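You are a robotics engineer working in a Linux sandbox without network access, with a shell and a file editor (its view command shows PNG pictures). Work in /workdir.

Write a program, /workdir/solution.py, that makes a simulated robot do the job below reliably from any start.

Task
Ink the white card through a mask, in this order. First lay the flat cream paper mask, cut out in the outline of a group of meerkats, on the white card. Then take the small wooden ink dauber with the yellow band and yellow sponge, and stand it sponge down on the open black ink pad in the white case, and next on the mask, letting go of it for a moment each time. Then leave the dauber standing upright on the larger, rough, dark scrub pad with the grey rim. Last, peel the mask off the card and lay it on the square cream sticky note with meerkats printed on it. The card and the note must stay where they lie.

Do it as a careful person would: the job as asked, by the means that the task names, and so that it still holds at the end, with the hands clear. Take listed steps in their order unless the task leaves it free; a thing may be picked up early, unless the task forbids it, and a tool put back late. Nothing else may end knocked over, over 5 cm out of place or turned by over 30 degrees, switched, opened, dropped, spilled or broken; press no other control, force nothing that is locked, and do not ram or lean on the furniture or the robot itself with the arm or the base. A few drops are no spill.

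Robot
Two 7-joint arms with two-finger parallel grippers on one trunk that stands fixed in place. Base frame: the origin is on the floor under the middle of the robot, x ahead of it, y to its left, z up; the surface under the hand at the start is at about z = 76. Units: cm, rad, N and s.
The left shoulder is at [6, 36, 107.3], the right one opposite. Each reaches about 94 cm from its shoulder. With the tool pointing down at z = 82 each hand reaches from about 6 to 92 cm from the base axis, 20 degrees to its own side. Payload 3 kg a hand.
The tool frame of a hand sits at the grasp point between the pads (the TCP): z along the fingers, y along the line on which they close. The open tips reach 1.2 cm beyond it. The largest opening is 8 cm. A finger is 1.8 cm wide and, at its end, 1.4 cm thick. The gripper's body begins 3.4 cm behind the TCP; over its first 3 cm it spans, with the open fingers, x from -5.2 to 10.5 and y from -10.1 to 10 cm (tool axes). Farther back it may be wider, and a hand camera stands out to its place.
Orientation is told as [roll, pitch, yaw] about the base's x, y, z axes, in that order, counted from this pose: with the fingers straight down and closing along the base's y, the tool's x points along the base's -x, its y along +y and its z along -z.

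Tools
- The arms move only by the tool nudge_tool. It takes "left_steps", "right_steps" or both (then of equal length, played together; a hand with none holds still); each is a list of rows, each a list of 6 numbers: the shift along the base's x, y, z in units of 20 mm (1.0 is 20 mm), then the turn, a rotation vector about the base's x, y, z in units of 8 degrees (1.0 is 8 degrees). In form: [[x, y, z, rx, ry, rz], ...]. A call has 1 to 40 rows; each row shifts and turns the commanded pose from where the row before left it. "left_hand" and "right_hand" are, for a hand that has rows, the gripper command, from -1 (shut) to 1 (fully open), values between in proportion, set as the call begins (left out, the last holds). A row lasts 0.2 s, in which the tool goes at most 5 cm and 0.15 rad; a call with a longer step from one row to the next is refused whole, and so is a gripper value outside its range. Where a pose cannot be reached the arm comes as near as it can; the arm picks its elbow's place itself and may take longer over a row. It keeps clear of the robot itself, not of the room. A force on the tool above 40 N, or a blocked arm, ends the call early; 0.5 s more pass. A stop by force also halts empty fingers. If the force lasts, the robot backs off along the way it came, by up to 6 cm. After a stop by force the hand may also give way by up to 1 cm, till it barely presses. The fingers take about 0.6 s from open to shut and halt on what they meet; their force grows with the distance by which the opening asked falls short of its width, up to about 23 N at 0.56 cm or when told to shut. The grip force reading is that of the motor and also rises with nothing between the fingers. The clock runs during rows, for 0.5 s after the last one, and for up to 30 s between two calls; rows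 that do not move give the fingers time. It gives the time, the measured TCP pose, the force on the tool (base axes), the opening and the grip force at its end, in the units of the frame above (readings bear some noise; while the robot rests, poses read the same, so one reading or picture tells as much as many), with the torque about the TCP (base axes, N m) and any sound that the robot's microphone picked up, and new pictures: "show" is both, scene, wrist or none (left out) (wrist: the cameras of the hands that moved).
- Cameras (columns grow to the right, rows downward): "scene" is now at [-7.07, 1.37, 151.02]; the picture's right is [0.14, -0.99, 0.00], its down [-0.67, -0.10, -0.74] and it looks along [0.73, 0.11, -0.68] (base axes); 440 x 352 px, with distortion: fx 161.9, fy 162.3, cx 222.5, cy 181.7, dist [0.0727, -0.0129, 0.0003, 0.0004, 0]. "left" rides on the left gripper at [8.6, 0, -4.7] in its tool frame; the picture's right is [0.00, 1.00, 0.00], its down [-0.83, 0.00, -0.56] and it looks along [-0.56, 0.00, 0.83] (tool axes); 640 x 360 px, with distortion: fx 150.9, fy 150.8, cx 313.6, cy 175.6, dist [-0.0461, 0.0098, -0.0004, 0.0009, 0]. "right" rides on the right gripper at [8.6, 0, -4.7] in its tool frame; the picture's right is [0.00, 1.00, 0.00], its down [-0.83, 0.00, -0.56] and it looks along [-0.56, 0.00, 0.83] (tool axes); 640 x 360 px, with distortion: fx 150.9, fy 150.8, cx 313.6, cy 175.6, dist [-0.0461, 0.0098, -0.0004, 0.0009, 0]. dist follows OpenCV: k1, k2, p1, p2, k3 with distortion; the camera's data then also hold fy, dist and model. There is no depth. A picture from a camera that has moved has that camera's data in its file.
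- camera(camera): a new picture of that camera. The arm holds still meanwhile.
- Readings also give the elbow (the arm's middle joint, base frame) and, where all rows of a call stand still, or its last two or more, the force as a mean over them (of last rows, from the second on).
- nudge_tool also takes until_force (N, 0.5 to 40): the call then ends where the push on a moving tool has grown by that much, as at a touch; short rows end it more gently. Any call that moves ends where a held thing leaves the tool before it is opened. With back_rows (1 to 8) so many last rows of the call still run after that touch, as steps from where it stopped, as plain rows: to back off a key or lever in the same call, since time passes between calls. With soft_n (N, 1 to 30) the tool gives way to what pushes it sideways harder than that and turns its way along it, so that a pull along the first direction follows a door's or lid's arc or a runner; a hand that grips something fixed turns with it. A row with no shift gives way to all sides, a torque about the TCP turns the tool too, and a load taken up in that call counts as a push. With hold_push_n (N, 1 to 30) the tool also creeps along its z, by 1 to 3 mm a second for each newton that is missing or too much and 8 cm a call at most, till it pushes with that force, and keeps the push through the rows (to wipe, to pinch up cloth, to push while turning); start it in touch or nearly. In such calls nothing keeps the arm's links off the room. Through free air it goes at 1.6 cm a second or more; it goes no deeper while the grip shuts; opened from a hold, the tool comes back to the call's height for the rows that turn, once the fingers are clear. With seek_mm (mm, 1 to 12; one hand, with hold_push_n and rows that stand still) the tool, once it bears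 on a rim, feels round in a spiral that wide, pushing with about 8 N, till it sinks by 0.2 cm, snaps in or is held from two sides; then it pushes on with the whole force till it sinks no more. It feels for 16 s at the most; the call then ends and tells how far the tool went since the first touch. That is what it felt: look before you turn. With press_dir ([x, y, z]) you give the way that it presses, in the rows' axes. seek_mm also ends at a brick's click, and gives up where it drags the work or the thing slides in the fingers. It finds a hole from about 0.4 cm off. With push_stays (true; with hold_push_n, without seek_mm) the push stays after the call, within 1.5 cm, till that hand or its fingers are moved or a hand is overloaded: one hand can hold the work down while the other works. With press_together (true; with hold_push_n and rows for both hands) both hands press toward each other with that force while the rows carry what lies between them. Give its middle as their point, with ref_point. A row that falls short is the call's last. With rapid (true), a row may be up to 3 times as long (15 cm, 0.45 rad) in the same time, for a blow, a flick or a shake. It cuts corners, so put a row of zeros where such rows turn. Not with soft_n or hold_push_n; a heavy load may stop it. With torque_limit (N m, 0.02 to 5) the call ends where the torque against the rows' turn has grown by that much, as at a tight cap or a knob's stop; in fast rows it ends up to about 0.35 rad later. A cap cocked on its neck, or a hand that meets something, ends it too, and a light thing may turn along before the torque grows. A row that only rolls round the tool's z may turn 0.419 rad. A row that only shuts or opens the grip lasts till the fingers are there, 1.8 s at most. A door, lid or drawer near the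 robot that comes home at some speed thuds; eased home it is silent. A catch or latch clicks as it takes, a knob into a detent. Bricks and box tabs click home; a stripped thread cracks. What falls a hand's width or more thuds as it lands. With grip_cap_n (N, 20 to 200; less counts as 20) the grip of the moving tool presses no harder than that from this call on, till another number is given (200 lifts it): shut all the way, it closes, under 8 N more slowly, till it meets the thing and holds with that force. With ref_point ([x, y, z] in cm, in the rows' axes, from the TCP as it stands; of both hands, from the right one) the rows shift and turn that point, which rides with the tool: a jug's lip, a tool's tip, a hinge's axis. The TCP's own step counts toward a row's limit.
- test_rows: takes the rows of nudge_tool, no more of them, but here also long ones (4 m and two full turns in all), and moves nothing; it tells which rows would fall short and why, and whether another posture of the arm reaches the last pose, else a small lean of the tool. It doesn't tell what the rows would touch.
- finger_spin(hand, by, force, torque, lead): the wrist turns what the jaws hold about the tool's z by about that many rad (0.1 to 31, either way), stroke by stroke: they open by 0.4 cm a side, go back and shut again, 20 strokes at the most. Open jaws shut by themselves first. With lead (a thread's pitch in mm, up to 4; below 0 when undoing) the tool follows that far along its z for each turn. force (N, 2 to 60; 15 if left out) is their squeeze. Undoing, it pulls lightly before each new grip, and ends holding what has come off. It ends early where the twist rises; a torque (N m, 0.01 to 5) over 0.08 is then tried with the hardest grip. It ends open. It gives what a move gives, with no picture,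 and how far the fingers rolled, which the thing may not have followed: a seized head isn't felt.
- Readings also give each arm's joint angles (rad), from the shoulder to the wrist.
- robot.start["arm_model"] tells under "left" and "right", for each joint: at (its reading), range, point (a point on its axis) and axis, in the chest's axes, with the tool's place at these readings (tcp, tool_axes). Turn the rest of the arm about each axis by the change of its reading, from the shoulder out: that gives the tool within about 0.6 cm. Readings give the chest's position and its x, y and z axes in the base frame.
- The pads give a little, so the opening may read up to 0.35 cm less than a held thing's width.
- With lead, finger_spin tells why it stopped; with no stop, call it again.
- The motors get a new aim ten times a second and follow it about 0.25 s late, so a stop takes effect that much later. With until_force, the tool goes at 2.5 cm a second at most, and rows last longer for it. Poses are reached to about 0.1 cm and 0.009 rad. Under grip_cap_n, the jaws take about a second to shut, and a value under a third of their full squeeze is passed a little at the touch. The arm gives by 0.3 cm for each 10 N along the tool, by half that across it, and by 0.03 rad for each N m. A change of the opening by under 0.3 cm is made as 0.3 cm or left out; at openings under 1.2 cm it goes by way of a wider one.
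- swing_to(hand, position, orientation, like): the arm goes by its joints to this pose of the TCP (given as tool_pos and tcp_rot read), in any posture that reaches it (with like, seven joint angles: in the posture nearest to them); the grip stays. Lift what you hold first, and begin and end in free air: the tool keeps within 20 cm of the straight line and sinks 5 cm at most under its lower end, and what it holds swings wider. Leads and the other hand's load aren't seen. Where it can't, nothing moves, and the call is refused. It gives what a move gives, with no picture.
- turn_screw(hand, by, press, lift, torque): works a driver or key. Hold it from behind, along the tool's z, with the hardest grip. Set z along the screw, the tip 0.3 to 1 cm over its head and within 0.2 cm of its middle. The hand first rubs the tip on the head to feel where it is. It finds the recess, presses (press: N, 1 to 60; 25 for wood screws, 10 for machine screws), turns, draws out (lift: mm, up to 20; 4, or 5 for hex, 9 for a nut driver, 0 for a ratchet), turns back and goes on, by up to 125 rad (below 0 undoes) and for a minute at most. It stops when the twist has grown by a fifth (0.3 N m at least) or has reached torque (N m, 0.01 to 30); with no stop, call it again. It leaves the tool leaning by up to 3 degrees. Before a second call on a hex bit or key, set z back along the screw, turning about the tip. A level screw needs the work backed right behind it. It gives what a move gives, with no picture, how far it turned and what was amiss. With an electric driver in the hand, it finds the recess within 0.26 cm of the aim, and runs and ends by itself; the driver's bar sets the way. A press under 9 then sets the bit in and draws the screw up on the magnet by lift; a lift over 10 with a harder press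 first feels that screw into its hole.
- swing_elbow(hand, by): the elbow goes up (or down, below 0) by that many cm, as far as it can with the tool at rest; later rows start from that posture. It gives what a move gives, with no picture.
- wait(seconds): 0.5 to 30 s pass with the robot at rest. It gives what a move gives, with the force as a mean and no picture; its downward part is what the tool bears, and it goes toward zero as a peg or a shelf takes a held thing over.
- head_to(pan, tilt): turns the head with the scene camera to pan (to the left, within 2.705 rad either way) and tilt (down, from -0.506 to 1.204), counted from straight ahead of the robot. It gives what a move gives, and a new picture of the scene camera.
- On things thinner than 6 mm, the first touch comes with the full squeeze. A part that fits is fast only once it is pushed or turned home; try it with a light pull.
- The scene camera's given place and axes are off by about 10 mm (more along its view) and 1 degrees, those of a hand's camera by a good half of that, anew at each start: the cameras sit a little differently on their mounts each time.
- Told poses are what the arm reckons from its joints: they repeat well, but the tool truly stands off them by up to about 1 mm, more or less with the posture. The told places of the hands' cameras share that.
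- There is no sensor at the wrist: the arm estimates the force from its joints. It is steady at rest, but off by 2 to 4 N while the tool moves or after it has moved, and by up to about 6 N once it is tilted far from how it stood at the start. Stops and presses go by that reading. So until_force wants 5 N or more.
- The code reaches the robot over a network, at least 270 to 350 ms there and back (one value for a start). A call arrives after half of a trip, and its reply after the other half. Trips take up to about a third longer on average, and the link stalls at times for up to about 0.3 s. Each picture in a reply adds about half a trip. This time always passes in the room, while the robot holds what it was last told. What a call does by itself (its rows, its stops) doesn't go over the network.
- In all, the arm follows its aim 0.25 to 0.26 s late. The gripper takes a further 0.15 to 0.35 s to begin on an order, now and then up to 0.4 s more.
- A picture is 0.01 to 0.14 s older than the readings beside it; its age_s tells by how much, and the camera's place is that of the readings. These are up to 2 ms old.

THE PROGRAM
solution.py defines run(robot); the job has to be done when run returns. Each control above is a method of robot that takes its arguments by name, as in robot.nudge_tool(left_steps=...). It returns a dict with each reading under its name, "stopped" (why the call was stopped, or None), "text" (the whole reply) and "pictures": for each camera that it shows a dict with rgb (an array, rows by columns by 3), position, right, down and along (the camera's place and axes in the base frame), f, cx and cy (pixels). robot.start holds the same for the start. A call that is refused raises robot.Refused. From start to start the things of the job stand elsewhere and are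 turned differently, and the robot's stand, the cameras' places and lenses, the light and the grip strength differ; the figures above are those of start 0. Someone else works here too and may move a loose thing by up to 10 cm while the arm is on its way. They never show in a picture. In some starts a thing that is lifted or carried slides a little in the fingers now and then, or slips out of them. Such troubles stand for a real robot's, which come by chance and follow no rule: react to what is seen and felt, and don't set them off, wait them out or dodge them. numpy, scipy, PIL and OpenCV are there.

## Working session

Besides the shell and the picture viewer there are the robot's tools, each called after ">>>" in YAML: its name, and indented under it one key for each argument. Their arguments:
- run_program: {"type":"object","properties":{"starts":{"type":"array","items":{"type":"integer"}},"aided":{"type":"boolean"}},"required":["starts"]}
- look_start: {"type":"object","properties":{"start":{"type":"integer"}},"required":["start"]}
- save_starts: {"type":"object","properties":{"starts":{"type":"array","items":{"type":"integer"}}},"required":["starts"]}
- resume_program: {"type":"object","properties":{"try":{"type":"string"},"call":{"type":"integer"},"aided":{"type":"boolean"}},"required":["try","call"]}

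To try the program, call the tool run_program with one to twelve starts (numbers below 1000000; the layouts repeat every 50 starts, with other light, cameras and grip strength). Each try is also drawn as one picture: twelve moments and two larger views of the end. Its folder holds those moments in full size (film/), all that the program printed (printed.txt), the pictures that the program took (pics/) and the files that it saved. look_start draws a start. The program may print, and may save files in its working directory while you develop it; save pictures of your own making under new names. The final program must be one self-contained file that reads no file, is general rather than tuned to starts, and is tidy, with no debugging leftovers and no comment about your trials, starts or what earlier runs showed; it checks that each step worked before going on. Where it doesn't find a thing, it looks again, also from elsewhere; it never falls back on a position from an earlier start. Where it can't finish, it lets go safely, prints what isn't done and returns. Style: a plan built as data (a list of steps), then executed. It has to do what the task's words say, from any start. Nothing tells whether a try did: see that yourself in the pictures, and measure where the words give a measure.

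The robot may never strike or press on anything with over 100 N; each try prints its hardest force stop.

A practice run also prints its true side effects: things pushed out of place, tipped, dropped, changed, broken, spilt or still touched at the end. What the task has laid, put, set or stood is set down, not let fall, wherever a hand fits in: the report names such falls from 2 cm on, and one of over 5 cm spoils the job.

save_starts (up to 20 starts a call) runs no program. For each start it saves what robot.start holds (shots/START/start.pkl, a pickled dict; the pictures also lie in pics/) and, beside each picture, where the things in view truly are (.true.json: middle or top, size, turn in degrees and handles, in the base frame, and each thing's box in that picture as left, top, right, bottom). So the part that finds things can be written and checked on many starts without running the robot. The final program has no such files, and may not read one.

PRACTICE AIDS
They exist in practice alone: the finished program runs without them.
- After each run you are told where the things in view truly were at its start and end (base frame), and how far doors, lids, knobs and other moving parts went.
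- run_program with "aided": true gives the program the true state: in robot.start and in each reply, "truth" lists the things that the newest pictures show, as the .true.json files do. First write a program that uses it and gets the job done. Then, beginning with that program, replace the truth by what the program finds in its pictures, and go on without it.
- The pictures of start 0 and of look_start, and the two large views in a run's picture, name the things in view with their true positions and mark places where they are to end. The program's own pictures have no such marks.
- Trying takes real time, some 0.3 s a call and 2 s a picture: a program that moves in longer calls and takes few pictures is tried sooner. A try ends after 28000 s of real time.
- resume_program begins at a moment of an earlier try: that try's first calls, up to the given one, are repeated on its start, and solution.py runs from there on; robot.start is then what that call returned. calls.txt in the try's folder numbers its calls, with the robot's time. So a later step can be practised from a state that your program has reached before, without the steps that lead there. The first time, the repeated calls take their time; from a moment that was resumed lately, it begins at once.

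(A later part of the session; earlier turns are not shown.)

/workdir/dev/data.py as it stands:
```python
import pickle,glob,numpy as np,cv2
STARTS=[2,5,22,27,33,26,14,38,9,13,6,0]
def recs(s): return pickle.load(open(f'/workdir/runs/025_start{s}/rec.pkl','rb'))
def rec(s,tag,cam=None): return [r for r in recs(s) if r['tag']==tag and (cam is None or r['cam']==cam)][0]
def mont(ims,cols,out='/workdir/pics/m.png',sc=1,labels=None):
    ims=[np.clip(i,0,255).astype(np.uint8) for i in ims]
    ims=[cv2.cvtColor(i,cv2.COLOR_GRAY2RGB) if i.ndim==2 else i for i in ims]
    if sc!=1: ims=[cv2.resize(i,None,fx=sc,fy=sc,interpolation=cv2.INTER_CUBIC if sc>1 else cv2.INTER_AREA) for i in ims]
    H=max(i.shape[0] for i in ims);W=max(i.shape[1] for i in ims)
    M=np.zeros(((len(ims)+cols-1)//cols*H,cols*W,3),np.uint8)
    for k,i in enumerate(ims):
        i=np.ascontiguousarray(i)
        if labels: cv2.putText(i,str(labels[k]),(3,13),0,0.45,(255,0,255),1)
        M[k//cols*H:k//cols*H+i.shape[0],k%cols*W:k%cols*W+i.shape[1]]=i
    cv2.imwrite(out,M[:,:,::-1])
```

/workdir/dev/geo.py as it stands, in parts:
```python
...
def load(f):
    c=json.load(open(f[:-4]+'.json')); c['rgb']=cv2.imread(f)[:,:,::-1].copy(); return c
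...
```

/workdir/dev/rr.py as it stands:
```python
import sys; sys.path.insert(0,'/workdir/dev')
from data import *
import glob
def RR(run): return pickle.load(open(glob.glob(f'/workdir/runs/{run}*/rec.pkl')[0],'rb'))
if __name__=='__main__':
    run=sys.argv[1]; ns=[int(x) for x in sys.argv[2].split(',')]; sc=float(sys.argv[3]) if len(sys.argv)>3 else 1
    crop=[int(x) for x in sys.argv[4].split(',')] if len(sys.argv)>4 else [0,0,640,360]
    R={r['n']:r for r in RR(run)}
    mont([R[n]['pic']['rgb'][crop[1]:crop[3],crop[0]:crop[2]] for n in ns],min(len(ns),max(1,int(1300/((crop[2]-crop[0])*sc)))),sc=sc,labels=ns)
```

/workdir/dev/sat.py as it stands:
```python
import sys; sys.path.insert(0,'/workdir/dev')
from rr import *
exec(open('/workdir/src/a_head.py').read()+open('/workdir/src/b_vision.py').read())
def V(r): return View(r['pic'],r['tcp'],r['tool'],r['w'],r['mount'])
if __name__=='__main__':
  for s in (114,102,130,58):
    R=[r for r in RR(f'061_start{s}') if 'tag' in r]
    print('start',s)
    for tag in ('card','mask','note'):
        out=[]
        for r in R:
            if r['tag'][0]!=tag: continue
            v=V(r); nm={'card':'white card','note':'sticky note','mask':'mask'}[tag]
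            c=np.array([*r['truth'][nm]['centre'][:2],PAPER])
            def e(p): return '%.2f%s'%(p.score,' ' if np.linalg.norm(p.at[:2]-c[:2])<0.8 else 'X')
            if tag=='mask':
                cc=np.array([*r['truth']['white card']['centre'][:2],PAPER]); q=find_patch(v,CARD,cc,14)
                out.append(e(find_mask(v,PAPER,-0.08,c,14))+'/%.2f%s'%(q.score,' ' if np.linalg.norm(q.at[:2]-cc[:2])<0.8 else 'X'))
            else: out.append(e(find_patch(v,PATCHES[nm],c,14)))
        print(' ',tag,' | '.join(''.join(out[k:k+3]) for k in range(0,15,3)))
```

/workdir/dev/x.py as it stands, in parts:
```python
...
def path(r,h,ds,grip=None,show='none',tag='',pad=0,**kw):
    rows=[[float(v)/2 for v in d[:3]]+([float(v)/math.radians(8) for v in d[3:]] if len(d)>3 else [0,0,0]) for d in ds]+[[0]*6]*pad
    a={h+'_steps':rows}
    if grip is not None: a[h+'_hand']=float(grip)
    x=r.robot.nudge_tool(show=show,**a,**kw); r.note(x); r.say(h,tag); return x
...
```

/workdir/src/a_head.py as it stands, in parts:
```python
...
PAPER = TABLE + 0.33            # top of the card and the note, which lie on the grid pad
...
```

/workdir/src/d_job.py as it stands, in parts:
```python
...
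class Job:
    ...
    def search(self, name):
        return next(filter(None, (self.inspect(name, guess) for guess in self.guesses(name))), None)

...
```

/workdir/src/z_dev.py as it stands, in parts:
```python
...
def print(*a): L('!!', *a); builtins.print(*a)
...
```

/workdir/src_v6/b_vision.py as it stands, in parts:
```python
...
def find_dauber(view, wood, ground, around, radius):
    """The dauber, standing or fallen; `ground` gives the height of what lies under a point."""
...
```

```bash
cd /workdir; awk '/^  \.(6[2-9]|7[0-6]|15[5-9]|16[0-9]|17[0-2]) /' runs/081_start84/log.txt | sed 's/q\[.*e\[[^]]*\]//' | cut -c1-130; python3 dev/rr.py 081_start84 61,67,76,100,155,176 3 250,110,390,240; python3 - <<'E'
import sys; sys.path.insert(0,'/workdir/dev')
from sat import *
for r in RR('081_start84'):
    if 176<=r['n']<=184:
        v=V(r); print(r['n'], find_dauber(v,r['wood'],lambda p:PAPER,np.array([56.4,3.9,76.3]),14))
E
```

```text
  .62 t117 r3 [42.00,-0.43,77.79] [0.002,-0.006,1.576] F[1,-1,-0] w4.97 g0   
  .63 t119 r14 [42.00,-0.46,77.25] [0.002,-0.005,1.578] F[0,-1,0] w4.97 g0  STOP stopped in row 7 (right hand): the force on the t
  .64 t122 r10 [41.12,-0.44,77.60] [0.010,-0.005,1.578] F[2,-2,-2] w4.68 g0   
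  .65 t124 r4 [41.35,-0.44,78.60] [0.010,-0.005,1.578] F[1,-2,-2] w4.68 g0   
  .66 t125 r2 [42.14,-0.48,80.02] [0.001,0.003,1.578] F[2,-0,-2] w4.68 g0   
  .67 t126 r1 [42.13,-0.48,80.00] [0.001,0.003,1.578] F[2,-0,-2] w4.68 g0   
  .68 t128 r2 [43.00,-0.31,78.47] [-0.007,0.003,1.569] F[-1,0,-1] w1.37 g0   
  .69 t130 r4 [43.00,-0.31,78.47] [-0.007,0.003,1.569] F[-1,0,-1] w1.37 g0   
  .70 t132 r4 [43.05,-0.33,77.40] [0.002,0.000,1.569] F[-1,-1,-1] w1.37 g0   
  .71 t134 r4 [43.03,-0.34,77.41] [0.003,0.000,1.571] F[-1,-1,-1] w0.94 g0   
  .72 t136 r4 [43.03,-0.33,77.41] [0.003,0.000,1.571] F[-1,-1,-1] w1.30 g0   
  .73 t138 r4 [43.00,-0.33,77.44] [0.003,0.000,1.571] F[-1,-1,-1] w0.07 g30   
  .74 t140 r4 [43.00,-0.33,77.43] [0.003,0.000,1.571] F[-1,-1,-1] w0.07 g29   
  .75 t146 r26 [39.44,-0.30,83.64] [0.003,0.000,1.571] F[0,1,-2] w0.07 g29   
  .76 t147 r1 [39.45,-0.31,83.62] [0.003,0.000,1.571] F[-0,0,-2] w0.07 g29   
  .155 t295 r1 [56.41,7.22,83.79] [0.005,0.002,1.569] F[1,-1,-1] w1.76 g29   
  .156 t297 r2 [56.42,7.21,84.15] [0.005,0.002,1.569] F[1,-2,-2] w1.76 g29   
  .157 t299 r5 [52.62,-3.45,84.82] [0.005,-0.005,1.571] F[1,-2,-2] w1.76 g29   
  .158 t302 l14 [61.22,11.21,84.29] [-0.052,0.831,1.536] F[-3,-1,-3] w1.22 g0   
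  .159 t304 l4 [61.21,11.24,78.82] [-0.057,0.831,1.530] F[-3,0,-0] w1.22 g0   
  .160 t309 l33 [61.20,11.26,77.96] [-0.056,0.831,1.532] F[-2,-2,0] w1.22 g0  STOP stopped in row 18 (left hand): the force on the
  .161 t311 l6 [61.23,11.26,77.93] [-0.054,0.833,1.534] F[-3,-2,6] w1.22 g1   
  .162 t312 r4 [56.36,3.85,84.27] [-0.002,-0.004,1.571] F[0,-2,1] w1.76 g28   
  .163 t314 r2 [56.41,3.82,81.92] [-0.003,0.003,1.571] F[-1,-2,0] w1.76 g29   
  .164 t318 r22 [56.41,3.91,80.36] [-0.002,0.005,1.571] F[2,-2,0] w1.76 g30  STOP stopped in row 17 (right hand): the force on the
  .165 t322 r16 [56.65,3.90,80.13] [-0.005,-0.002,1.569] F[3,-3,9] w1.76 g29   
  .166 t323 r2 [56.64,3.88,80.14] [-0.003,-0.003,1.567] F[4,-3,6] w1.76 g30   
  .167 t326 r4 [56.62,3.87,80.19] [-0.003,-0.003,1.567] F[2,-2,-3] w2.59 g0   
  .168 t328 r4 [56.62,3.89,80.09] [-0.003,-0.003,1.567] F[2,-2,-2] w4.97 g0   
  .169 t329 r3 [56.36,3.84,82.72] [0.002,0.007,1.567] F[1,-2,-2] w4.97 g0   
  .170 t330 r2 [56.60,3.90,82.91] [-0.004,-0.003,1.567] F[0,-2,-1] w4.97 g0   
  .171 t332 r2 [56.57,3.87,84.77] [-0.004,-0.003,1.567] F[1,-2,-2] w4.97 g0   
  .172 t334 r5 [52.67,-3.46,84.83] [-0.005,-0.005,1.567] F[1,-1,0] w4.97 g0   
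176 Place(at=array([56.30723146,  4.04472529, 76.33      ]), heading=0.0, score=0.6974889636039734, fallen=False, slope=0.0)
178 Place(at=array([56.24486559,  3.95507239, 76.33      ]), heading=0.0, score=0.7910172939300537, fallen=False, slope=0.0)
180 Place(at=array([56.22606696,  3.9799318 , 76.33      ]), heading=0.0, score=0.8084133863449097, fallen=False, slope=0.0)
182 Place(at=array([56.33236331,  3.95274039, 76.33      ]), heading=0.0, score=0.7591525912284851, fallen=False, slope=0.0)
184 Place(at=array([56.14597063,  4.01222183, 76.33      ]), heading=0.0, score=0.802375316619873, fallen=False, slope=0.0)
```

View /workdir/pics/m.png

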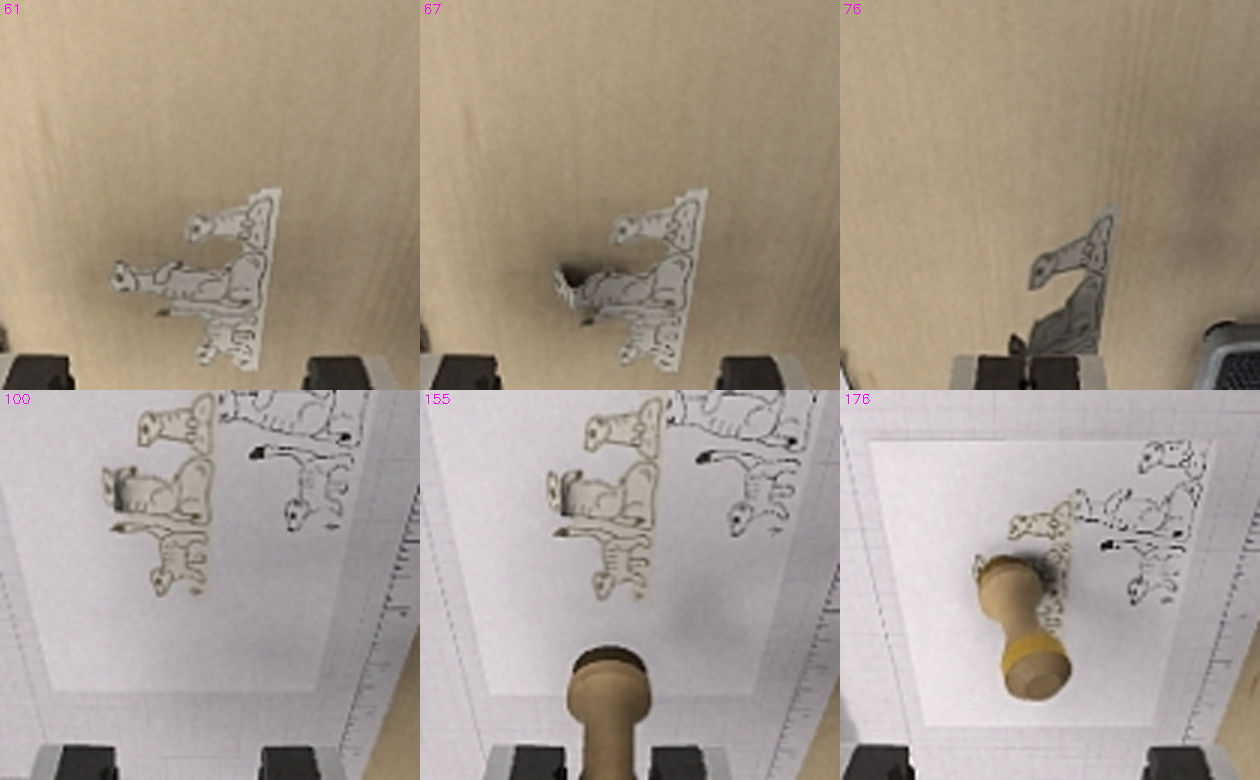

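```bash
cd /workdir; cat > dev/ink.py <<'E'
import re,glob,sys,numpy as np
rows=[]
for f in sorted(sum((glob.glob(f'/workdir/runs/{p}*/log.txt') for p in sys.argv[1:]),[])):
    L=open(f).read().split('\n')
    for i,l in enumerate(L):
        if l.startswith('== ') and 'leave the dauber' in l and i>0 and L[i-1].startswith('    T'):
            m=re.findall(r'\[([-\d.,]+)\]',L[i-1]); c=np.array(m[1].split(','),float).reshape(4,3)
            d=re.search(r'T\[([-\d.,]+)\] tilt (\d+)',L[i-1]); p=np.array(d.group(1).split(','),float)
            ey=(c[0]-c[1])[:2]; ey/=np.linalg.norm(ey); ex=np.array([ey[1],-ey[0]]); o=(c[0]+c[1])[:2]/2+1.4*ex
            # hand drift in the press
            j=max(k for k in range(i) if 'STOP' in L[k] and re.match(r'  \.\d+ t\d+ r',L[k]))
            P=lambda s:np.array(re.search(r'\[([-\d.,]+)\]',s).group(1).split(','),float)
            rows.append((f.split('/')[3],round((p[:2]-o)@ex,1),round((p[:2]-o)@ey,1),int(d.group(2)),'aim',round((P(L[j])[:2]-o)@ex,2),'drift',np.round(P(L[j+1])-P(L[j]),2)))
rows.sort(key=lambda r:r[1])
for r in rows[:4]+rows[-10:]: print(*r)
print(len(rows),'x',np.percentile([r[1] for r in rows],[0,25,50,75,100]),'y',np.percentile([r[2] for r in rows],[0,25,50,75,100]),'tilts',sorted(r[3] for r in rows)[-10:], 'aim',np.percentile([r[5] for r in rows],[0,25,50,75,100]))
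E
python3 dev/ink.py 069 073 076 081
```

```text
081_start106 -1.4 0.6 1 aim -1.24 drift [ 0.08  0.03 -1.26]
073_start78 -1.1 0.1 1 aim -0.44 drift [ 0.04  0.1  -0.08]
069_start72 -0.6 0.1 0 aim 0.08 drift [ 0.08 -0.01 -0.04]
073_start70 -0.6 -0.2 0 aim 0.03 drift [ 0.01  0.05 -0.05]
081_start105 0.5 -0.2 0 aim 0.03 drift [ 0.04  0.09 -0.06]
069_start66 0.6 -0.1 6 aim 0.08 drift [-0.02  0.09 -0.04]
069_start71 0.6 0.3 3 aim -0.05 drift [ 0.12  0.04 -0.08]
073_start80 0.6 -0.3 7 aim -0.01 drift [ 0.04  0.05 -0.04]
076_start104 0.6 -0.4 1 aim 0.08 drift [ 0.18 -0.02 -0.06]
081_start108 0.6 -0.3 4 aim 0.05 drift [ 0.15  0.07 -0.29]
081_start111 0.6 0.2 1 aim 0.04 drift [ 0.17  0.05 -0.05]
081_start110 0.7 -0.3 2 aim 0.07 drift [ 0.01 -0.03 -0.2 ]
069_start63 1.0 0.3 4 aim 0.62 drift [ 0.24  0.08 -0.41]
069_start69 1.1 0.4 2 aim 0.3 drift [-0.02  0.04 -0.05]
36 x [-1.4   -0.5    0.05   0.525  1.1  ] y [-1.  -0.3 -0.2  0.1  0.6] tilts [1, 1, 1, 2, 2, 3, 4, 4, 6, 7] aim [-1.24   -0.0675 -0.005   0.055   0.64  ]
```

```bash
cd /workdir; python3 - <<'E'
import re,glob,sys,numpy as np
P=lambda s:np.array(re.search(r'\[([-\d.,]+)\]',s).group(1).split(','),float)
for f in sorted(glob.glob('runs/081*/log.txt')+glob.glob('runs/076*/log.txt')+glob.glob('runs/073*/log.txt')):
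    L=open(f).read().split('\n')
    for i,l in enumerate(L):
        if l.startswith('== ') and 'leave the dauber' in l and L[i-1].startswith('    T'):
            j=max(k for k in range(i) if 'STOP' in L[k] and re.match(r'  \.\d+ t\d+ r',L[k]))
            k=max(k for k in range(j) if 'spot mask' in L[k]); m0=P(L[k].split(' T')[1]); m1=P(L[i-1])
            d=P(L[i-1].split(' T')[-1])
            print(f.split('/')[1],'mask moved',np.round(m1-m0,1)[:2],'dauber-hand',np.round(d-P(L[j+2]),1),L[i-1].split('tilt')[1][:3],'row',re.search(r'row (\d+)',L[j]).group(1),[re.search(r'w([\d.]+)',x).group(1) for x in L[j:j+5] if ' w' in x]); break
E
awk '/^== .* stand the dauber on the mask/{f=1} /^== .*leave/{f=0} f' runs/081_start106/log.txt | tail -32 | sed 's/q\[.*e\[[^]]*\]//' | cut -c1-170
```

```text
073_start65 mask moved [0. 0.] dauber-hand [-0.1 -0.5 -0.2]  1  row 17 ['1.78', '1.25', '1.25', '2.05', '4.44']
073_start70 mask moved [0. 0.] dauber-hand [-0.6  0.1 -1.4]  0  row 17 ['1.79', '1.79', '1.79', '2.59', '4.98']
073_start76 mask moved [0. 0.] dauber-hand [ 0.1  0.1 -1.1]  0  row 14 ['1.79', '1.79', '1.79', '2.60', '4.99']
073_start77 mask moved [ 0.1 -0.1] dauber-hand [-0.5  0.3 -1.5]  0  row 15 ['1.73', '1.73', '1.73', '2.53', '4.93']
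073_start78 mask moved [ 0.4 -0.4] dauber-hand [-0.6 -0.1 -1.2]  1  row 18 ['1.80', '1.80', '1.80', '2.59', '5.00']
073_start79 mask moved [ 0.1 -0.1] dauber-hand [ 0.3  0.  -1.4]  0  row 16 ['1.79', '1.79', '1.79', '2.59', '4.99']
073_start80 mask moved [0. 0.] dauber-hand [ 0.5  0.1 -1.3]  7  row 16 ['1.80', '1.80', '1.80', '2.60', '5.00']
073_start81 mask moved [0.1 0. ] dauber-hand [-0.2  0.2 -1.3]  0  row 16 ['1.79', '1.79', '1.79', '2.59', '4.98']
076_start100 mask moved [0.1 0. ] dauber-hand [ 0.4  0.3 -1.4]  0  row 15 ['1.78', '1.78', '1.78', '2.59', '5.00']
076_start101 mask moved [0.1 0.1] dauber-hand [-0.5 -0.1 -1.4]  0  row 15 ['1.79', '1.79', '1.79', '2.59', '4.99']
076_start103 mask moved [0. 0.] dauber-hand [-0.3  0.1 -1.5]  0  row 16 ['1.79', '1.79', '1.79', '2.60', '4.99']
076_start104 mask moved [0.1 0.1] dauber-hand [ 0.3 -0.1 -1.5]  1  row 17 ['1.78', '1.78', '1.78', '2.59', '4.99']
076_start83 mask moved [ 0.  -0.1] dauber-hand [ 0.3  0.  -1.2]  0  row 15 ['1.78', '1.78', '1.78', '2.58', '4.98']
076_start84 mask moved [0.1 0. ] dauber-hand [-0.  -0.  -1.2]  0  row 17 ['1.76', '1.80', '1.80', '2.59', '5.00']
076_start85 mask moved [0.1 0.1] dauber-hand [-0.5  0.2 -0.3]  0  row 16 ['1.79', '1.29', '1.29', '2.13', '4.52']
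076_start86 mask moved [0.1 0. ] dauber-hand [-0.5  0.1 -1.5]  0  row 17 ['1.68', '1.68', '1.68', '2.48', '4.90']
076_start89 mask moved [ 0.2 -0.1] dauber-hand [-0.1  0.2 -1.4]  0  row 17 ['1.79', '1.79', '1.79', '2.61', '4.99']
081_start105 mask moved [0.1 0. ] dauber-hand [ 0.5  0.2 -1.2]  0  row 17 ['1.79', '1.79', '1.79', '2.60', '5.01']
081_start106 mask moved [ 1.4 -0.7] dauber-hand [-0.2  0.1 -0.2]  1  row 18 ['1.78', '1.25', '1.25', '2.07', '4.47']
081_start107 mask moved [0.1 0. ] dauber-hand [-0.4  0.3 -2.9]  0  row 4 ['1.67', '1.67', '1.67', '2.48', '4.87']
081_start108 mask moved [0.1 0. ] dauber-hand [ 0.5  0.3 -1.2]  4  row 18 ['1.78', '1.78', '1.78', '2.59', '4.97']
081_start109 mask moved [0. 0.] dauber-hand [-0.3  0.2 -1.5]  0  row 16 ['1.68', '1.68', '1.68', '2.49', '4.90']
081_start110 mask moved [0. 0.] dauber-hand [ 0.6  0.1 -1.3]  2  row 17 ['1.79', '1.79', '1.79', '2.59', '4.99']
081_start111 mask moved [ 0.  -0.1] dauber-hand [ 0.5  0.3 -1.4]  1  row 17 ['1.78', '1.78', '1.78', '2.59', '5.00']
081_start112 mask moved [0.  0.1] dauber-hand [-0.2  0.2 -1. ]  0  row 16 ['1.80', '1.80', '1.80', '2.59', '4.99']
081_start88 mask moved [0.1 0. ] dauber-hand [ 0.3  0.1 -1.2]  0  row 17 ['1.82', '1.82', '1.82', '2.61', '5.02']
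  .149 t293 r4 [70.03,-16.43,85.59] [0.003,-0.001,1.574] F[-1,0,-1] w4.99 g0   
  .150 t295 r4 [69.95,-16.58,82.59] [0.002,0.004,1.569] F[-0,1,-0] w4.99 g0   
  .151 t297 r4 [69.94,-16.59,82.59] [0.002,0.004,1.569] F[-0,0,-0] w2.60 g0   
  .152 t299 r4 [69.94,-16.59,82.60] [0.002,0.004,1.569] F[-0,0,-0] w1.78 g24   
#152 gripped w1.78
  .153 t301 r2 [69.97,-16.57,84.22] [0.002,0.004,1.569] F[-0,-0,-1] w1.78 g24   
  .154 t304 r12 [55.28,7.01,84.18] [-0.005,0.001,1.567] F[-1,1,0] w1.78 g24   
  .155 t305 r2 [55.33,7.10,83.84] [0.002,-0.003,1.574] F[-0,0,-0] w1.78 g24   
  .156 t306 r1 [55.34,7.07,83.82] [0.002,-0.003,1.574] F[-0,0,-0] w1.78 g24   
#156 spot mask [55.28,4.05,76.33] 0.5 s0.94 T[55.2,4.2,76.4][5
  .157 t308 r2 [55.31,7.05,84.19] [0.002,-0.003,1.574] F[-1,0,-0] w1.78 g24   
  .158 t310 r5 [52.97,-3.67,84.90] [0.002,-0.003,1.574] F[-0,1,-1] w1.78 g24   
  .159 t314 l14 [60.79,11.08,84.21] [-0.045,0.831,1.538] F[-2,2,0] w1.17 g0   
  .160 t316 l4 [60.99,11.37,78.88] [-0.061,0.827,1.522] F[-2,1,-0] w1.17 g0   
  .161 t320 l33 [61.01,11.33,77.96] [-0.058,0.827,1.525] F[1,2,1] w1.17 g0  STOP stopped in row 19 (left hand): the force on the tool changed by as much as was asked; the
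  .162 t323 l6 [61.05,11.33,77.93] [-0.056,0.829,1.525] F[-2,1,6] w1.19 g0   
  .163 t324 r4 [55.31,3.73,84.14] [0.002,-0.002,1.574] F[0,-0,1] w1.78 g24   
  .164 t326 r2 [55.30,3.65,82.00] [-0.002,0.005,1.566] F[0,1,0] w1.78 g24   
  .165 t330 r22 [55.26,3.67,80.35] [-0.002,0.005,1.566] F[0,0,2] w1.78 g24  STOP stopped in row 18 (right hand): the force on the tool changed by as much as was asked; th
  .166 t334 r16 [55.34,3.70,79.09] [-0.005,0.000,1.568] F[-2,1,8] w1.25 g24   
  .167 t335 r2 [55.28,3.65,79.09] [-0.007,-0.002,1.569] F[-0,0,4] w1.25 g24   
  .168 t339 r4 [55.26,3.64,79.13] [-0.005,0.000,1.567] F[-1,1,-0] w2.07 g0   
  .169 t341 r4 [55.25,3.64,79.14] [-0.005,0.000,1.567] F[-2,1,-0] w4.47 g0   
  .170 t342 r3 [55.31,3.66,81.92] [0.000,0.002,1.568] F[0,0,-1] w4.47 g0   
  .171 t344 r2 [55.20,3.66,84.77] [0.000,0.002,1.568] F[0,0,0] w4.47 g0   
  .172 t345 r4 [52.90,-3.78,84.90] [-0.002,0.000,1.568] F[-1,3,-0] w4.47 g0   
  .173 t347 l5 [60.95,11.35,83.91] [-0.060,0.825,1.523] F[0,3,-0] w1.17 g0   
  .174 t351 l14 [42.08,37.90,99.96] [-0.004,0.002,-0.005] F[1,-0,-2] w1.17 g0   
  .175 t352 r2 [55.39,3.74,84.76] [0.002,0.005,1.567] F[-1,1,-1] w4.47 g0   
  .176 t353 r1 [55.37,3.75,84.77] [0.000,0.001,1.567] F[-1,1,-1] w4.47 g0   
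#176 spot dauber [55.15,3.62,76.33] 0.0 s0.91 T[55.1,3.8,78.9] tilt 1
    T[56.6,3.5,76.4][54.5,6.5,76.4,55.9,-0.1,76.4,58.5,2.7,77.1,58.4,3.8,77.1]77.1 T[57.1,5.0,76.3][50.8,10.2,76.3,53.4,-2.2,7 T[55.1,3.8,78.9] tilt 1 blot -1.00
```

```bash
cd /workdir; grep -E '^#.*(spot|straddle|gripped)|^!!|^==' runs/081_start108/log.txt | awk '/leave the dauber/{f=1} f' | sed -n 1,62p | cut -c1-130
```

```text
== 218 leave the dauber on the scrub pad
#229 spot scrub pad none T[39.8,38.3,76.7] 
#231 spot scrub pad [39.51,38.40,77.40] 17.0 s0.75 T[39.8,38.3,76.7] 
#234 spot scrub pad [39.89,38.52,77.40] 17.0 s0.78 T[39.8,38.3,76.7] 
#237 spot dauber [55.84,3.79,76.33] 0.0 s0.90 T[55.8,3.8,78.9] tilt 4
#242 gripped w1.78
#246 spot scrub pad [39.89,38.52,77.40] 17.0 s0.78 T[39.8,38.3,76.7] 
!! leave the dauber on the scrub pad: the dauber slipped out of the fingers
#252 spot scrub pad [39.89,38.52,77.40] 17.0 s0.74 T[39.8,38.3,76.7] 
#255 spot dauber [40.33,32.04,76.63] 300.0 s0.91 FALLEN T[39.7,32.4,77.8] tilt 117
#257 spot dauber [39.78,32.16,76.63] 283.0 s0.96 FALLEN T[39.7,32.4,77.8] tilt 117
#267 spot dauber [39.77,32.17,76.63] 283.0 s0.96 FALLEN T[39.7,32.4,77.8] tilt 117
#272 straddle True 1.64
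#286 spot dauber [44.02,20.36,76.00] 271.0 s0.96 FALLEN T[43.9,20.4,77.0] tilt 92
#291 straddle True 1.64
#293 gripped w1.68
!! leave the dauber on the scrub pad: the dauber slipped out of the fingers
#304 spot scrub pad [39.89,38.52,77.40] 17.0 s0.79 T[39.8,38.3,76.7] 
#307 spot dauber [39.70,28.11,76.00] 169.0 s0.95 FALLEN T[39.7,28.0,77.0] tilt 92
#309 spot dauber [39.78,28.09,76.00] 174.0 s0.94 FALLEN T[39.7,28.0,77.0] tilt 92
#314 straddle True 1.65
#316 gripped w1.68
!! leave the dauber on the scrub pad: the dauber slipped out of the fingers
#324 spot scrub pad [39.89,38.52,77.40] 17.0 s0.77 T[39.8,38.3,76.7] 
#328 spot dauber [39.02,30.16,76.00] 171.0 s0.96 FALLEN T[39.0,30.1,77.0] tilt 92
#334 straddle False 3.09
#345 spot dauber [39.07,30.10,76.00] 174.0 s0.94 FALLEN T[39.0,30.1,77.0] tilt 92
#351 straddle False 2.84
#356 spot dauber [39.05,30.07,76.00] 174.0 s0.93 FALLEN T[39.0,30.1,77.0] tilt 92
#362 straddle False 2.68
#367 spot dauber [39.05,30.13,76.00] 174.0 s0.94 FALLEN T[39.0,30.1,77.0] tilt 92
#372 straddle False 2.58
#376 spot dauber [39.03,30.11,76.00] 174.0 s0.93 FALLEN T[39.0,30.1,77.0] tilt 92
#382 straddle True 2.83
!! leave the dauber on the scrub pad: the fingers do not get round the dauber
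#389 spot scrub pad [39.89,38.52,77.40] 17.0 s0.77 T[39.8,38.3,76.7] 
#393 spot dauber [39.10,30.29,76.00] 174.0 s0.93 FALLEN T[39.0,30.3,77.0] tilt 92
#399 straddle False 3.07
#412 spot dauber [39.08,30.33,76.00] 174.0 s0.95 FALLEN T[39.0,30.3,77.0] tilt 92
#418 straddle False 2.82
#423 spot dauber [39.09,30.31,76.00] 174.0 s0.95 FALLEN T[39.0,30.3,77.0] tilt 92
#429 straddle False 2.58
#434 spot dauber [39.08,30.32,76.00] 174.0 s0.95 FALLEN T[39.0,30.3,77.0] tilt 92
#439 straddle False 2.60
#445 spot dauber [39.05,30.32,76.00] 174.0 s0.95 FALLEN T[39.0,30.3,77.0] tilt 92
#451 straddle True 2.84
!! leave the dauber on the scrub pad: the fingers do not get round the dauber
#458 spot scrub pad [39.89,38.52,77.40] 17.0 s0.77 T[39.8,38.3,76.7] 
#462 spot dauber [39.10,30.31,76.00] 174.0 s0.95 FALLEN T[39.0,30.3,77.0] tilt 92
#468 straddle False 3.10
#479 spot dauber [39.08,30.32,76.00] 174.0 s0.95 FALLEN T[39.0,30.3,77.0] tilt 92
#485 straddle False 2.84
#490 spot dauber [39.06,30.31,76.00] 174.0 s0.94 FALLEN T[39.0,30.3,77.0] tilt 92
#496 straddle False 2.59
#501 spot dauber [39.08,30.31,76.00] 174.0 s0.95 FALLEN T[39.0,30.3,77.0] tilt 92
#506 straddle False 2.61
#510 spot dauber [39.08,30.31,76.00] 174.0 s0.94 FALLEN T[39.0,30.3,77.0] tilt 92
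#516 straddle True 2.84
!! leave the dauber on the scrub pad: the fingers do not get round the dauber
#523 spot scrub pad [39.89,38.52,77.40] 17.0 s0.77 T[39.8,38.3,76.7] 
#529 spot dauber [39.10,30.31,76.00] 174.0 s0.94 FALLEN T[39.0,30.3,77.0] tilt 92
#535 straddle False 3.08
```

```bash
cd /workdir; awk '/^  \.(24[7-9]|250|29[4-9]|30[0-1]|31[7-9]|32[0-1]|33[0-4]|34[89]|35[01]|36[0-2]|37[0-2]|38[0-4]) /' runs/081_start108/log.txt | sed 's/e\[[^]]*\]//; s/the force on the tool.*//' | cut -c1-150; python3 dev/rr.py 081_start108 328,393 3 230,60,430,280
```

```text
  .247 t482 l2 [40.95,35.42,84.91] [0.000,-0.002,-1.578] F[-1,-1,1] w1.78 g31 q[0.2,-0.1,-0.2,2.9,-0.0,0.3,-1.5]   
  .248 t483 l2 [40.92,38.65,84.22] [0.000,-0.002,-1.571] F[0,-2,1] w0.00 g24 q[0.2,-0.0,-0.3,2.9,-0.0,0.3,-1.6]  STOP stopped in row 2 (left hand): th
  .249 t485 l2 [40.95,38.64,87.25] [0.002,0.000,-1.571] F[0,-0,-0] w0.00 g24 q[0.2,-0.2,-0.3,2.9,-0.1,0.4,-1.6]   
  .250 t486 l2 [40.91,35.47,84.83] [0.000,0.000,-1.569] F[1,1,2] w0.00 g24 q[0.2,-0.1,-0.2,2.9,-0.0,0.3,-1.5]   
  .294 t568 l5 [44.09,18.27,84.17] [0.000,-0.352,1.585] F[1,1,-1] w1.68 g31 q[1.9,0.6,-1.2,2.5,0.5,0.7,1.8]   
  .295 t570 l3 [44.04,18.26,87.21] [0.002,-0.352,1.585] F[1,-0,-0] w1.68 g31 q[2.0,0.6,-1.4,2.5,0.5,0.8,1.8]   
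  .296 t571 lSWING [44.02,18.25,87.22] [0.002,-0.351,1.586] F[0,1,0] w1.68 g31 q[2.1,0.9,-1.4,2.5,0.8,0.9,1.6]   
  .297 t575 l13 [42.58,26.86,84.51] [0.002,-0.005,0.011] F[0,-1,1] w1.68 g31 q[1.8,0.2,-1.4,2.8,0.5,0.4,-0.1]   
  .298 t576 l13 [42.23,28.74,84.53] [-0.003,0.000,-0.342] F[1,-1,1] w0.00 g24 q[1.8,0.1,-1.6,2.8,0.3,0.3,-0.4]  STOP stopped in row 3 (left hand): the
  .299 t577 l2 [42.27,28.77,87.20] [-0.003,0.000,-0.339] F[-0,0,-1] w0.00 g24 q[2.2,0.2,-1.9,2.8,0.5,0.5,-0.5]   
  .300 t579 l3 [42.25,28.78,91.23] [-0.003,0.000,-0.339] F[-0,0,0] w0.00 g24 q[2.4,0.4,-2.1,2.8,0.6,0.7,-0.6]   
  .301 t584 lSWING [42.23,28.77,91.28] [-0.005,-0.002,-0.340] F[0,-1,1] w0.00 g24 q[-0.1,-0.3,0.4,2.8,0.2,0.6,-0.3]   
  .317 t615 l5 [37.62,28.39,82.75] [0.000,-0.353,-0.103] F[0,-0,-0] w0.00 g23 q[1.3,0.2,-0.9,2.7,2.6,0.0,-2.2]  STOP stopped in row 4 (left hand): the
  .318 t617 l3 [37.67,28.40,87.20] [0.001,-0.353,-0.105] F[0,1,-0] w0.00 g24 q[2.2,0.1,-1.8,2.7,2.9,-0.2,-2.6]   
  .319 t619 l2 [39.96,27.81,87.18] [0.000,-0.356,-0.103] F[-1,1,2] w0.00 g24 q[1.5,0.0,-1.0,2.7,2.0,-0.2,-1.6]   
  .320 t620 l3 [39.93,27.83,91.24] [0.002,-0.359,-0.105] F[1,0,-0] w0.00 g24 q[1.6,-0.2,-1.1,2.7,2.1,-0.4,-1.7]   
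  .321 t624 lSWING [39.96,27.86,91.20] [0.002,-0.363,-0.105] F[0,-0,2] w0.00 g25 q[-0.1,-0.4,0.7,3.0,0.9,0.1,-0.4]   
  .330 t641 l12 [40.47,29.82,84.28] [0.000,-0.347,-0.161] F[1,0,1] w3.60 g0 q[0.6,0.1,-0.2,2.6,2.6,-0.1,-2.4]   
  .331 t642 l2 [37.02,30.42,84.15] [0.002,-0.354,-0.155] F[0,-0,1] w3.60 g0 q[0.9,0.1,-0.7,2.7,2.9,-0.1,-2.7]   
  .332 t644 l3 [36.99,30.50,80.38] [-0.004,-0.344,-0.153] F[0,1,3] w3.60 g0 q[1.0,0.2,-0.6,2.7,2.6,0.1,-2.4]   
  .333 t648 l31 [37.04,30.46,78.91] [-0.002,-0.344,-0.155] F[-0,-1,2] w3.60 g0 q[1.0,0.3,-0.6,2.7,2.6,0.1,-2.4]  STOP stopped in row 15 (left hand): 
  .334 t649 l2 [37.01,30.48,79.09] [-0.004,-0.344,-0.155] F[-0,0,0] w3.60 g0 q[1.0,0.3,-0.6,2.7,2.6,0.1,-2.4]   
  .348 t672 l2 [37.32,30.23,84.24] [-0.007,-0.002,-0.106] F[3,0,-1] w3.29 g0 q[0.3,-0.1,-0.2,3.0,-0.0,0.3,0.1]   
  .349 t673 l3 [37.45,30.34,80.41] [0.000,0.007,-0.106] F[-0,0,2] w3.29 g0 q[0.4,0.1,-0.1,3.0,0.1,0.1,0.0]   
  .350 t677 l31 [37.49,30.33,78.68] [0.002,0.005,-0.106] F[1,-0,2] w3.29 g0 q[0.3,0.2,-0.1,2.9,0.2,0.1,-0.0]  STOP stopped in row 17 (left hand): 
  .351 t679 l2 [37.47,30.35,78.84] [0.000,0.007,-0.107] F[0,-0,-0] w3.29 g0 q[0.3,0.1,-0.1,2.9,0.2,0.1,-0.0]   
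  .360 t693 l3 [39.03,30.12,80.42] [0.002,0.000,-1.675] F[1,-1,2] w6.61 g0 q[0.4,0.1,-0.2,2.9,0.1,0.1,-1.6]   
  .361 t698 l31 [39.01,30.03,78.44] [0.000,0.002,-1.677] F[2,0,1] w6.61 g0 q[0.4,0.2,-0.1,2.9,0.3,0.1,-1.7]  STOP stopped in row 19 (left hand): 
  .362 t699 l2 [39.01,30.02,78.68] [0.002,0.000,-1.677] F[0,0,0] w6.61 g0 q[0.4,0.2,-0.1,2.9,0.3,0.1,-1.7]   
  .370 t712 l3 [40.69,29.96,80.39] [0.004,-0.002,-0.110] F[0,0,2] w3.39 g0 q[0.4,0.1,-0.2,2.9,0.1,0.2,-0.0]   
  .371 t716 l31 [40.78,29.95,78.43] [0.005,-0.003,-0.110] F[-0,0,2] w3.39 g0 q[0.3,0.2,-0.1,2.8,0.2,0.1,-0.1]  STOP stopped in row 18 (left hand): 
  .372 t717 l2 [40.75,29.95,78.58] [0.004,-0.002,-0.110] F[0,0,0] w3.39 g0 q[0.3,0.2,-0.1,2.8,0.2,0.1,-0.1]   
  .380 t732 l3 [39.00,30.15,80.34] [0.000,0.002,-0.107] F[0,0,2] w3.39 g0 q[0.4,0.1,-0.2,2.9,0.1,0.1,-0.0]   
  .381 t736 l31 [39.03,30.13,78.70] [0.002,0.000,-0.108] F[1,-0,4] w3.39 g0 q[0.3,0.2,-0.1,2.9,0.2,0.1,-0.1]  STOP stopped in row 17 (left hand): 
  .382 t738 l2 [39.01,30.12,78.83] [0.000,0.000,-0.108] F[-1,-0,1] w3.39 g0 q[0.3,0.2,-0.1,2.9,0.2,0.1,-0.1]   
  .383 t740 l4 [39.01,30.12,78.83] [0.000,0.000,-0.108] F[-0,0,1] w2.59 g0 q[0.3,0.2,-0.1,2.9,0.2,0.1,-0.1]   
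  .384 t742 l4 [39.02,30.12,78.85] [0.000,0.002,-0.108] F[0,1,1] w0.00 g24 q[0.3,0.2,-0.1,2.9,0.2,0.1,-0.1]   
```

View /workdir/pics/m.png

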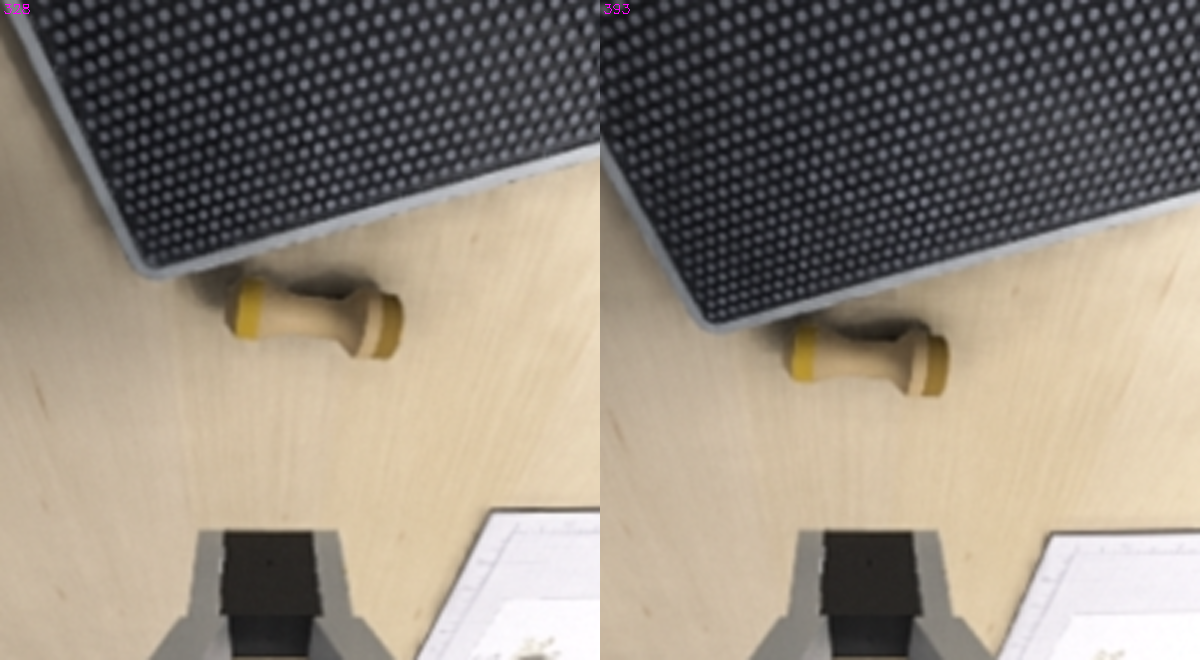

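```bash
cd /workdir; cat src/y_rim.py; python3 - <<'E'
import json,glob
t=json.load(open('shots/8/pics/000_scene.true.json')); t=t.get('things',t) if isinstance(t,dict) else t
for y in t:
    if any(k in y['name'] for k in ('ink pad','acrylic','meerkat stamp')): print({k:v for k,v in y.items() if k!='box'})
E
python3 dev/rr.py 081_start84 105,128 2.5 200,40,460,280
```

```text
def _drop(job, patch, k):
    hand = job.hand
    rng = np.random.default_rng(int(hand.robot.start['left_tool_pos'][0] * 100) + k)
    pad = job.locate(patch.name)
    dauber = job.locate(DAUBER)
    if not dauber.fallen:
        p = np.array([40, 0, TABLE]) if hand.side == 'right' else np.array([40, -3, TABLE])
        p[1] = job.seen[MASK].at[1] + 12 * hand.outward
        job.take_dauber(Place(p))
        hand.arrive(p + 5.0 * UP, facing(hand.yaw, -0.7)); hand.release(4.0); hand.rise(CRUISE + 2)
        job.seen[DAUBER] = Place(p); dauber = job.locate(DAUBER)
    tool = facing(wrap(dauber.heading, hand.yaw, math.pi))
    job.straddle(dauber.at, tool, 3.2); hand.grip(0.0); hand.load = DAUBER; job.grasp = (0, 1.6)
    half = np.array(patch.size) / 2 + 0.5 + (rng.uniform(0.4, 1.3) if k % 3 < 2 else 1.1)
    for _ in range(99):
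        u = rng.uniform(-0.6, 0.6); s = rng.choice([-1, 1]); ax = rng.random() < 0.5
        p = pad.point(s * half[0], u * half[1]) if ax else pad.point(u * half[0], s * half[1])
        if np.dot(p - pad.at, job.seen[MASK].at + [14, 0, 0] - pad.at) > 0 and 36 < hand.bearing(p)[0] < 75: break
    heading = pad.heading + (0 if ax else math.pi / 2) + (rng.uniform(-0.7, 0.7) if k % 3 < 2 else math.pi / 2)
    yaw = wrap(heading, hand.yaw + (k % 2 - 0.5) * 2, math.pi)
    hand.arrive(np.append(p[:2], patch.z + 1.75), facing(yaw))
    hand.release(2.0, 3.0); hand.rise(CRUISE + 2)
    job.seen[DAUBER] = Place(np.append(p[:2], TABLE))
    job.hand.look(); L('DROPPED', f2(p), TT('dauber'))
def _rim(patch, side, n):
    out = [Step('mask', 'right', Job.make_room)]
    for k in range(n):
        out += [Step('drop', side, _drop, (patch, k), 3), Step('recover', side, Job.stand_dauber, (patch.name,), 5)]
    return out
_run2 = run
def run(robot):
    global PLAN
    PLAN = _rim(SCRUB_PAD, 'left', 6) if _WHICH == 0 else _rim(INK_PAD, 'right', 6)
    _run2(robot)
_WHICH = 1
{'name': 'black ink pad', 'centre': [69.3, -16.2, 77.7], 'size': [9.1, 10.4, 1.8], 'yaw': -84.0, 'tilt': 0, 'foot_top_z': [76.8, 78.6]}
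{'name': 'meerkat stamp', 'centre': [69.1, 9.4, 78.3], 'size': [6.7, 4.4, 0.5], 'yaw': -87.0, 'tilt': 0, 'foot_top_z': [78.0, 78.5]}
{'name': 'large acrylic block', 'centre': [69.8, 8.9, 77.1], 'size': [11.2, 8.7, 1.7], 'yaw': -86.0, 'tilt': 0, 'foot_top_z': [76.3, 78.0]}
{'name': 'ink pad lid', 'centre': [69.3, -16.2, 76.7], 'size': [9.1, 10.4, 0.9], 'yaw': -84.0, 'tilt': 180, 'foot_top_z': [76.3, 77.2]}
{'name': 'small acrylic block', 'centre': [87.0, 20.0, 76.8], 'size': [5.7, 5.0, 1.7], 'yaw': -95.0, 'tilt': 0, 'foot_top_z': [76.0, 77.7]}
{'name': 'long acrylic block', 'centre': [88.0, 6.0, 76.8], 'size': [10.0, 3.8, 1.7], 'yaw': -87.0, 'tilt': 0, 'foot_top_z': [76.0, 77.7]}
```

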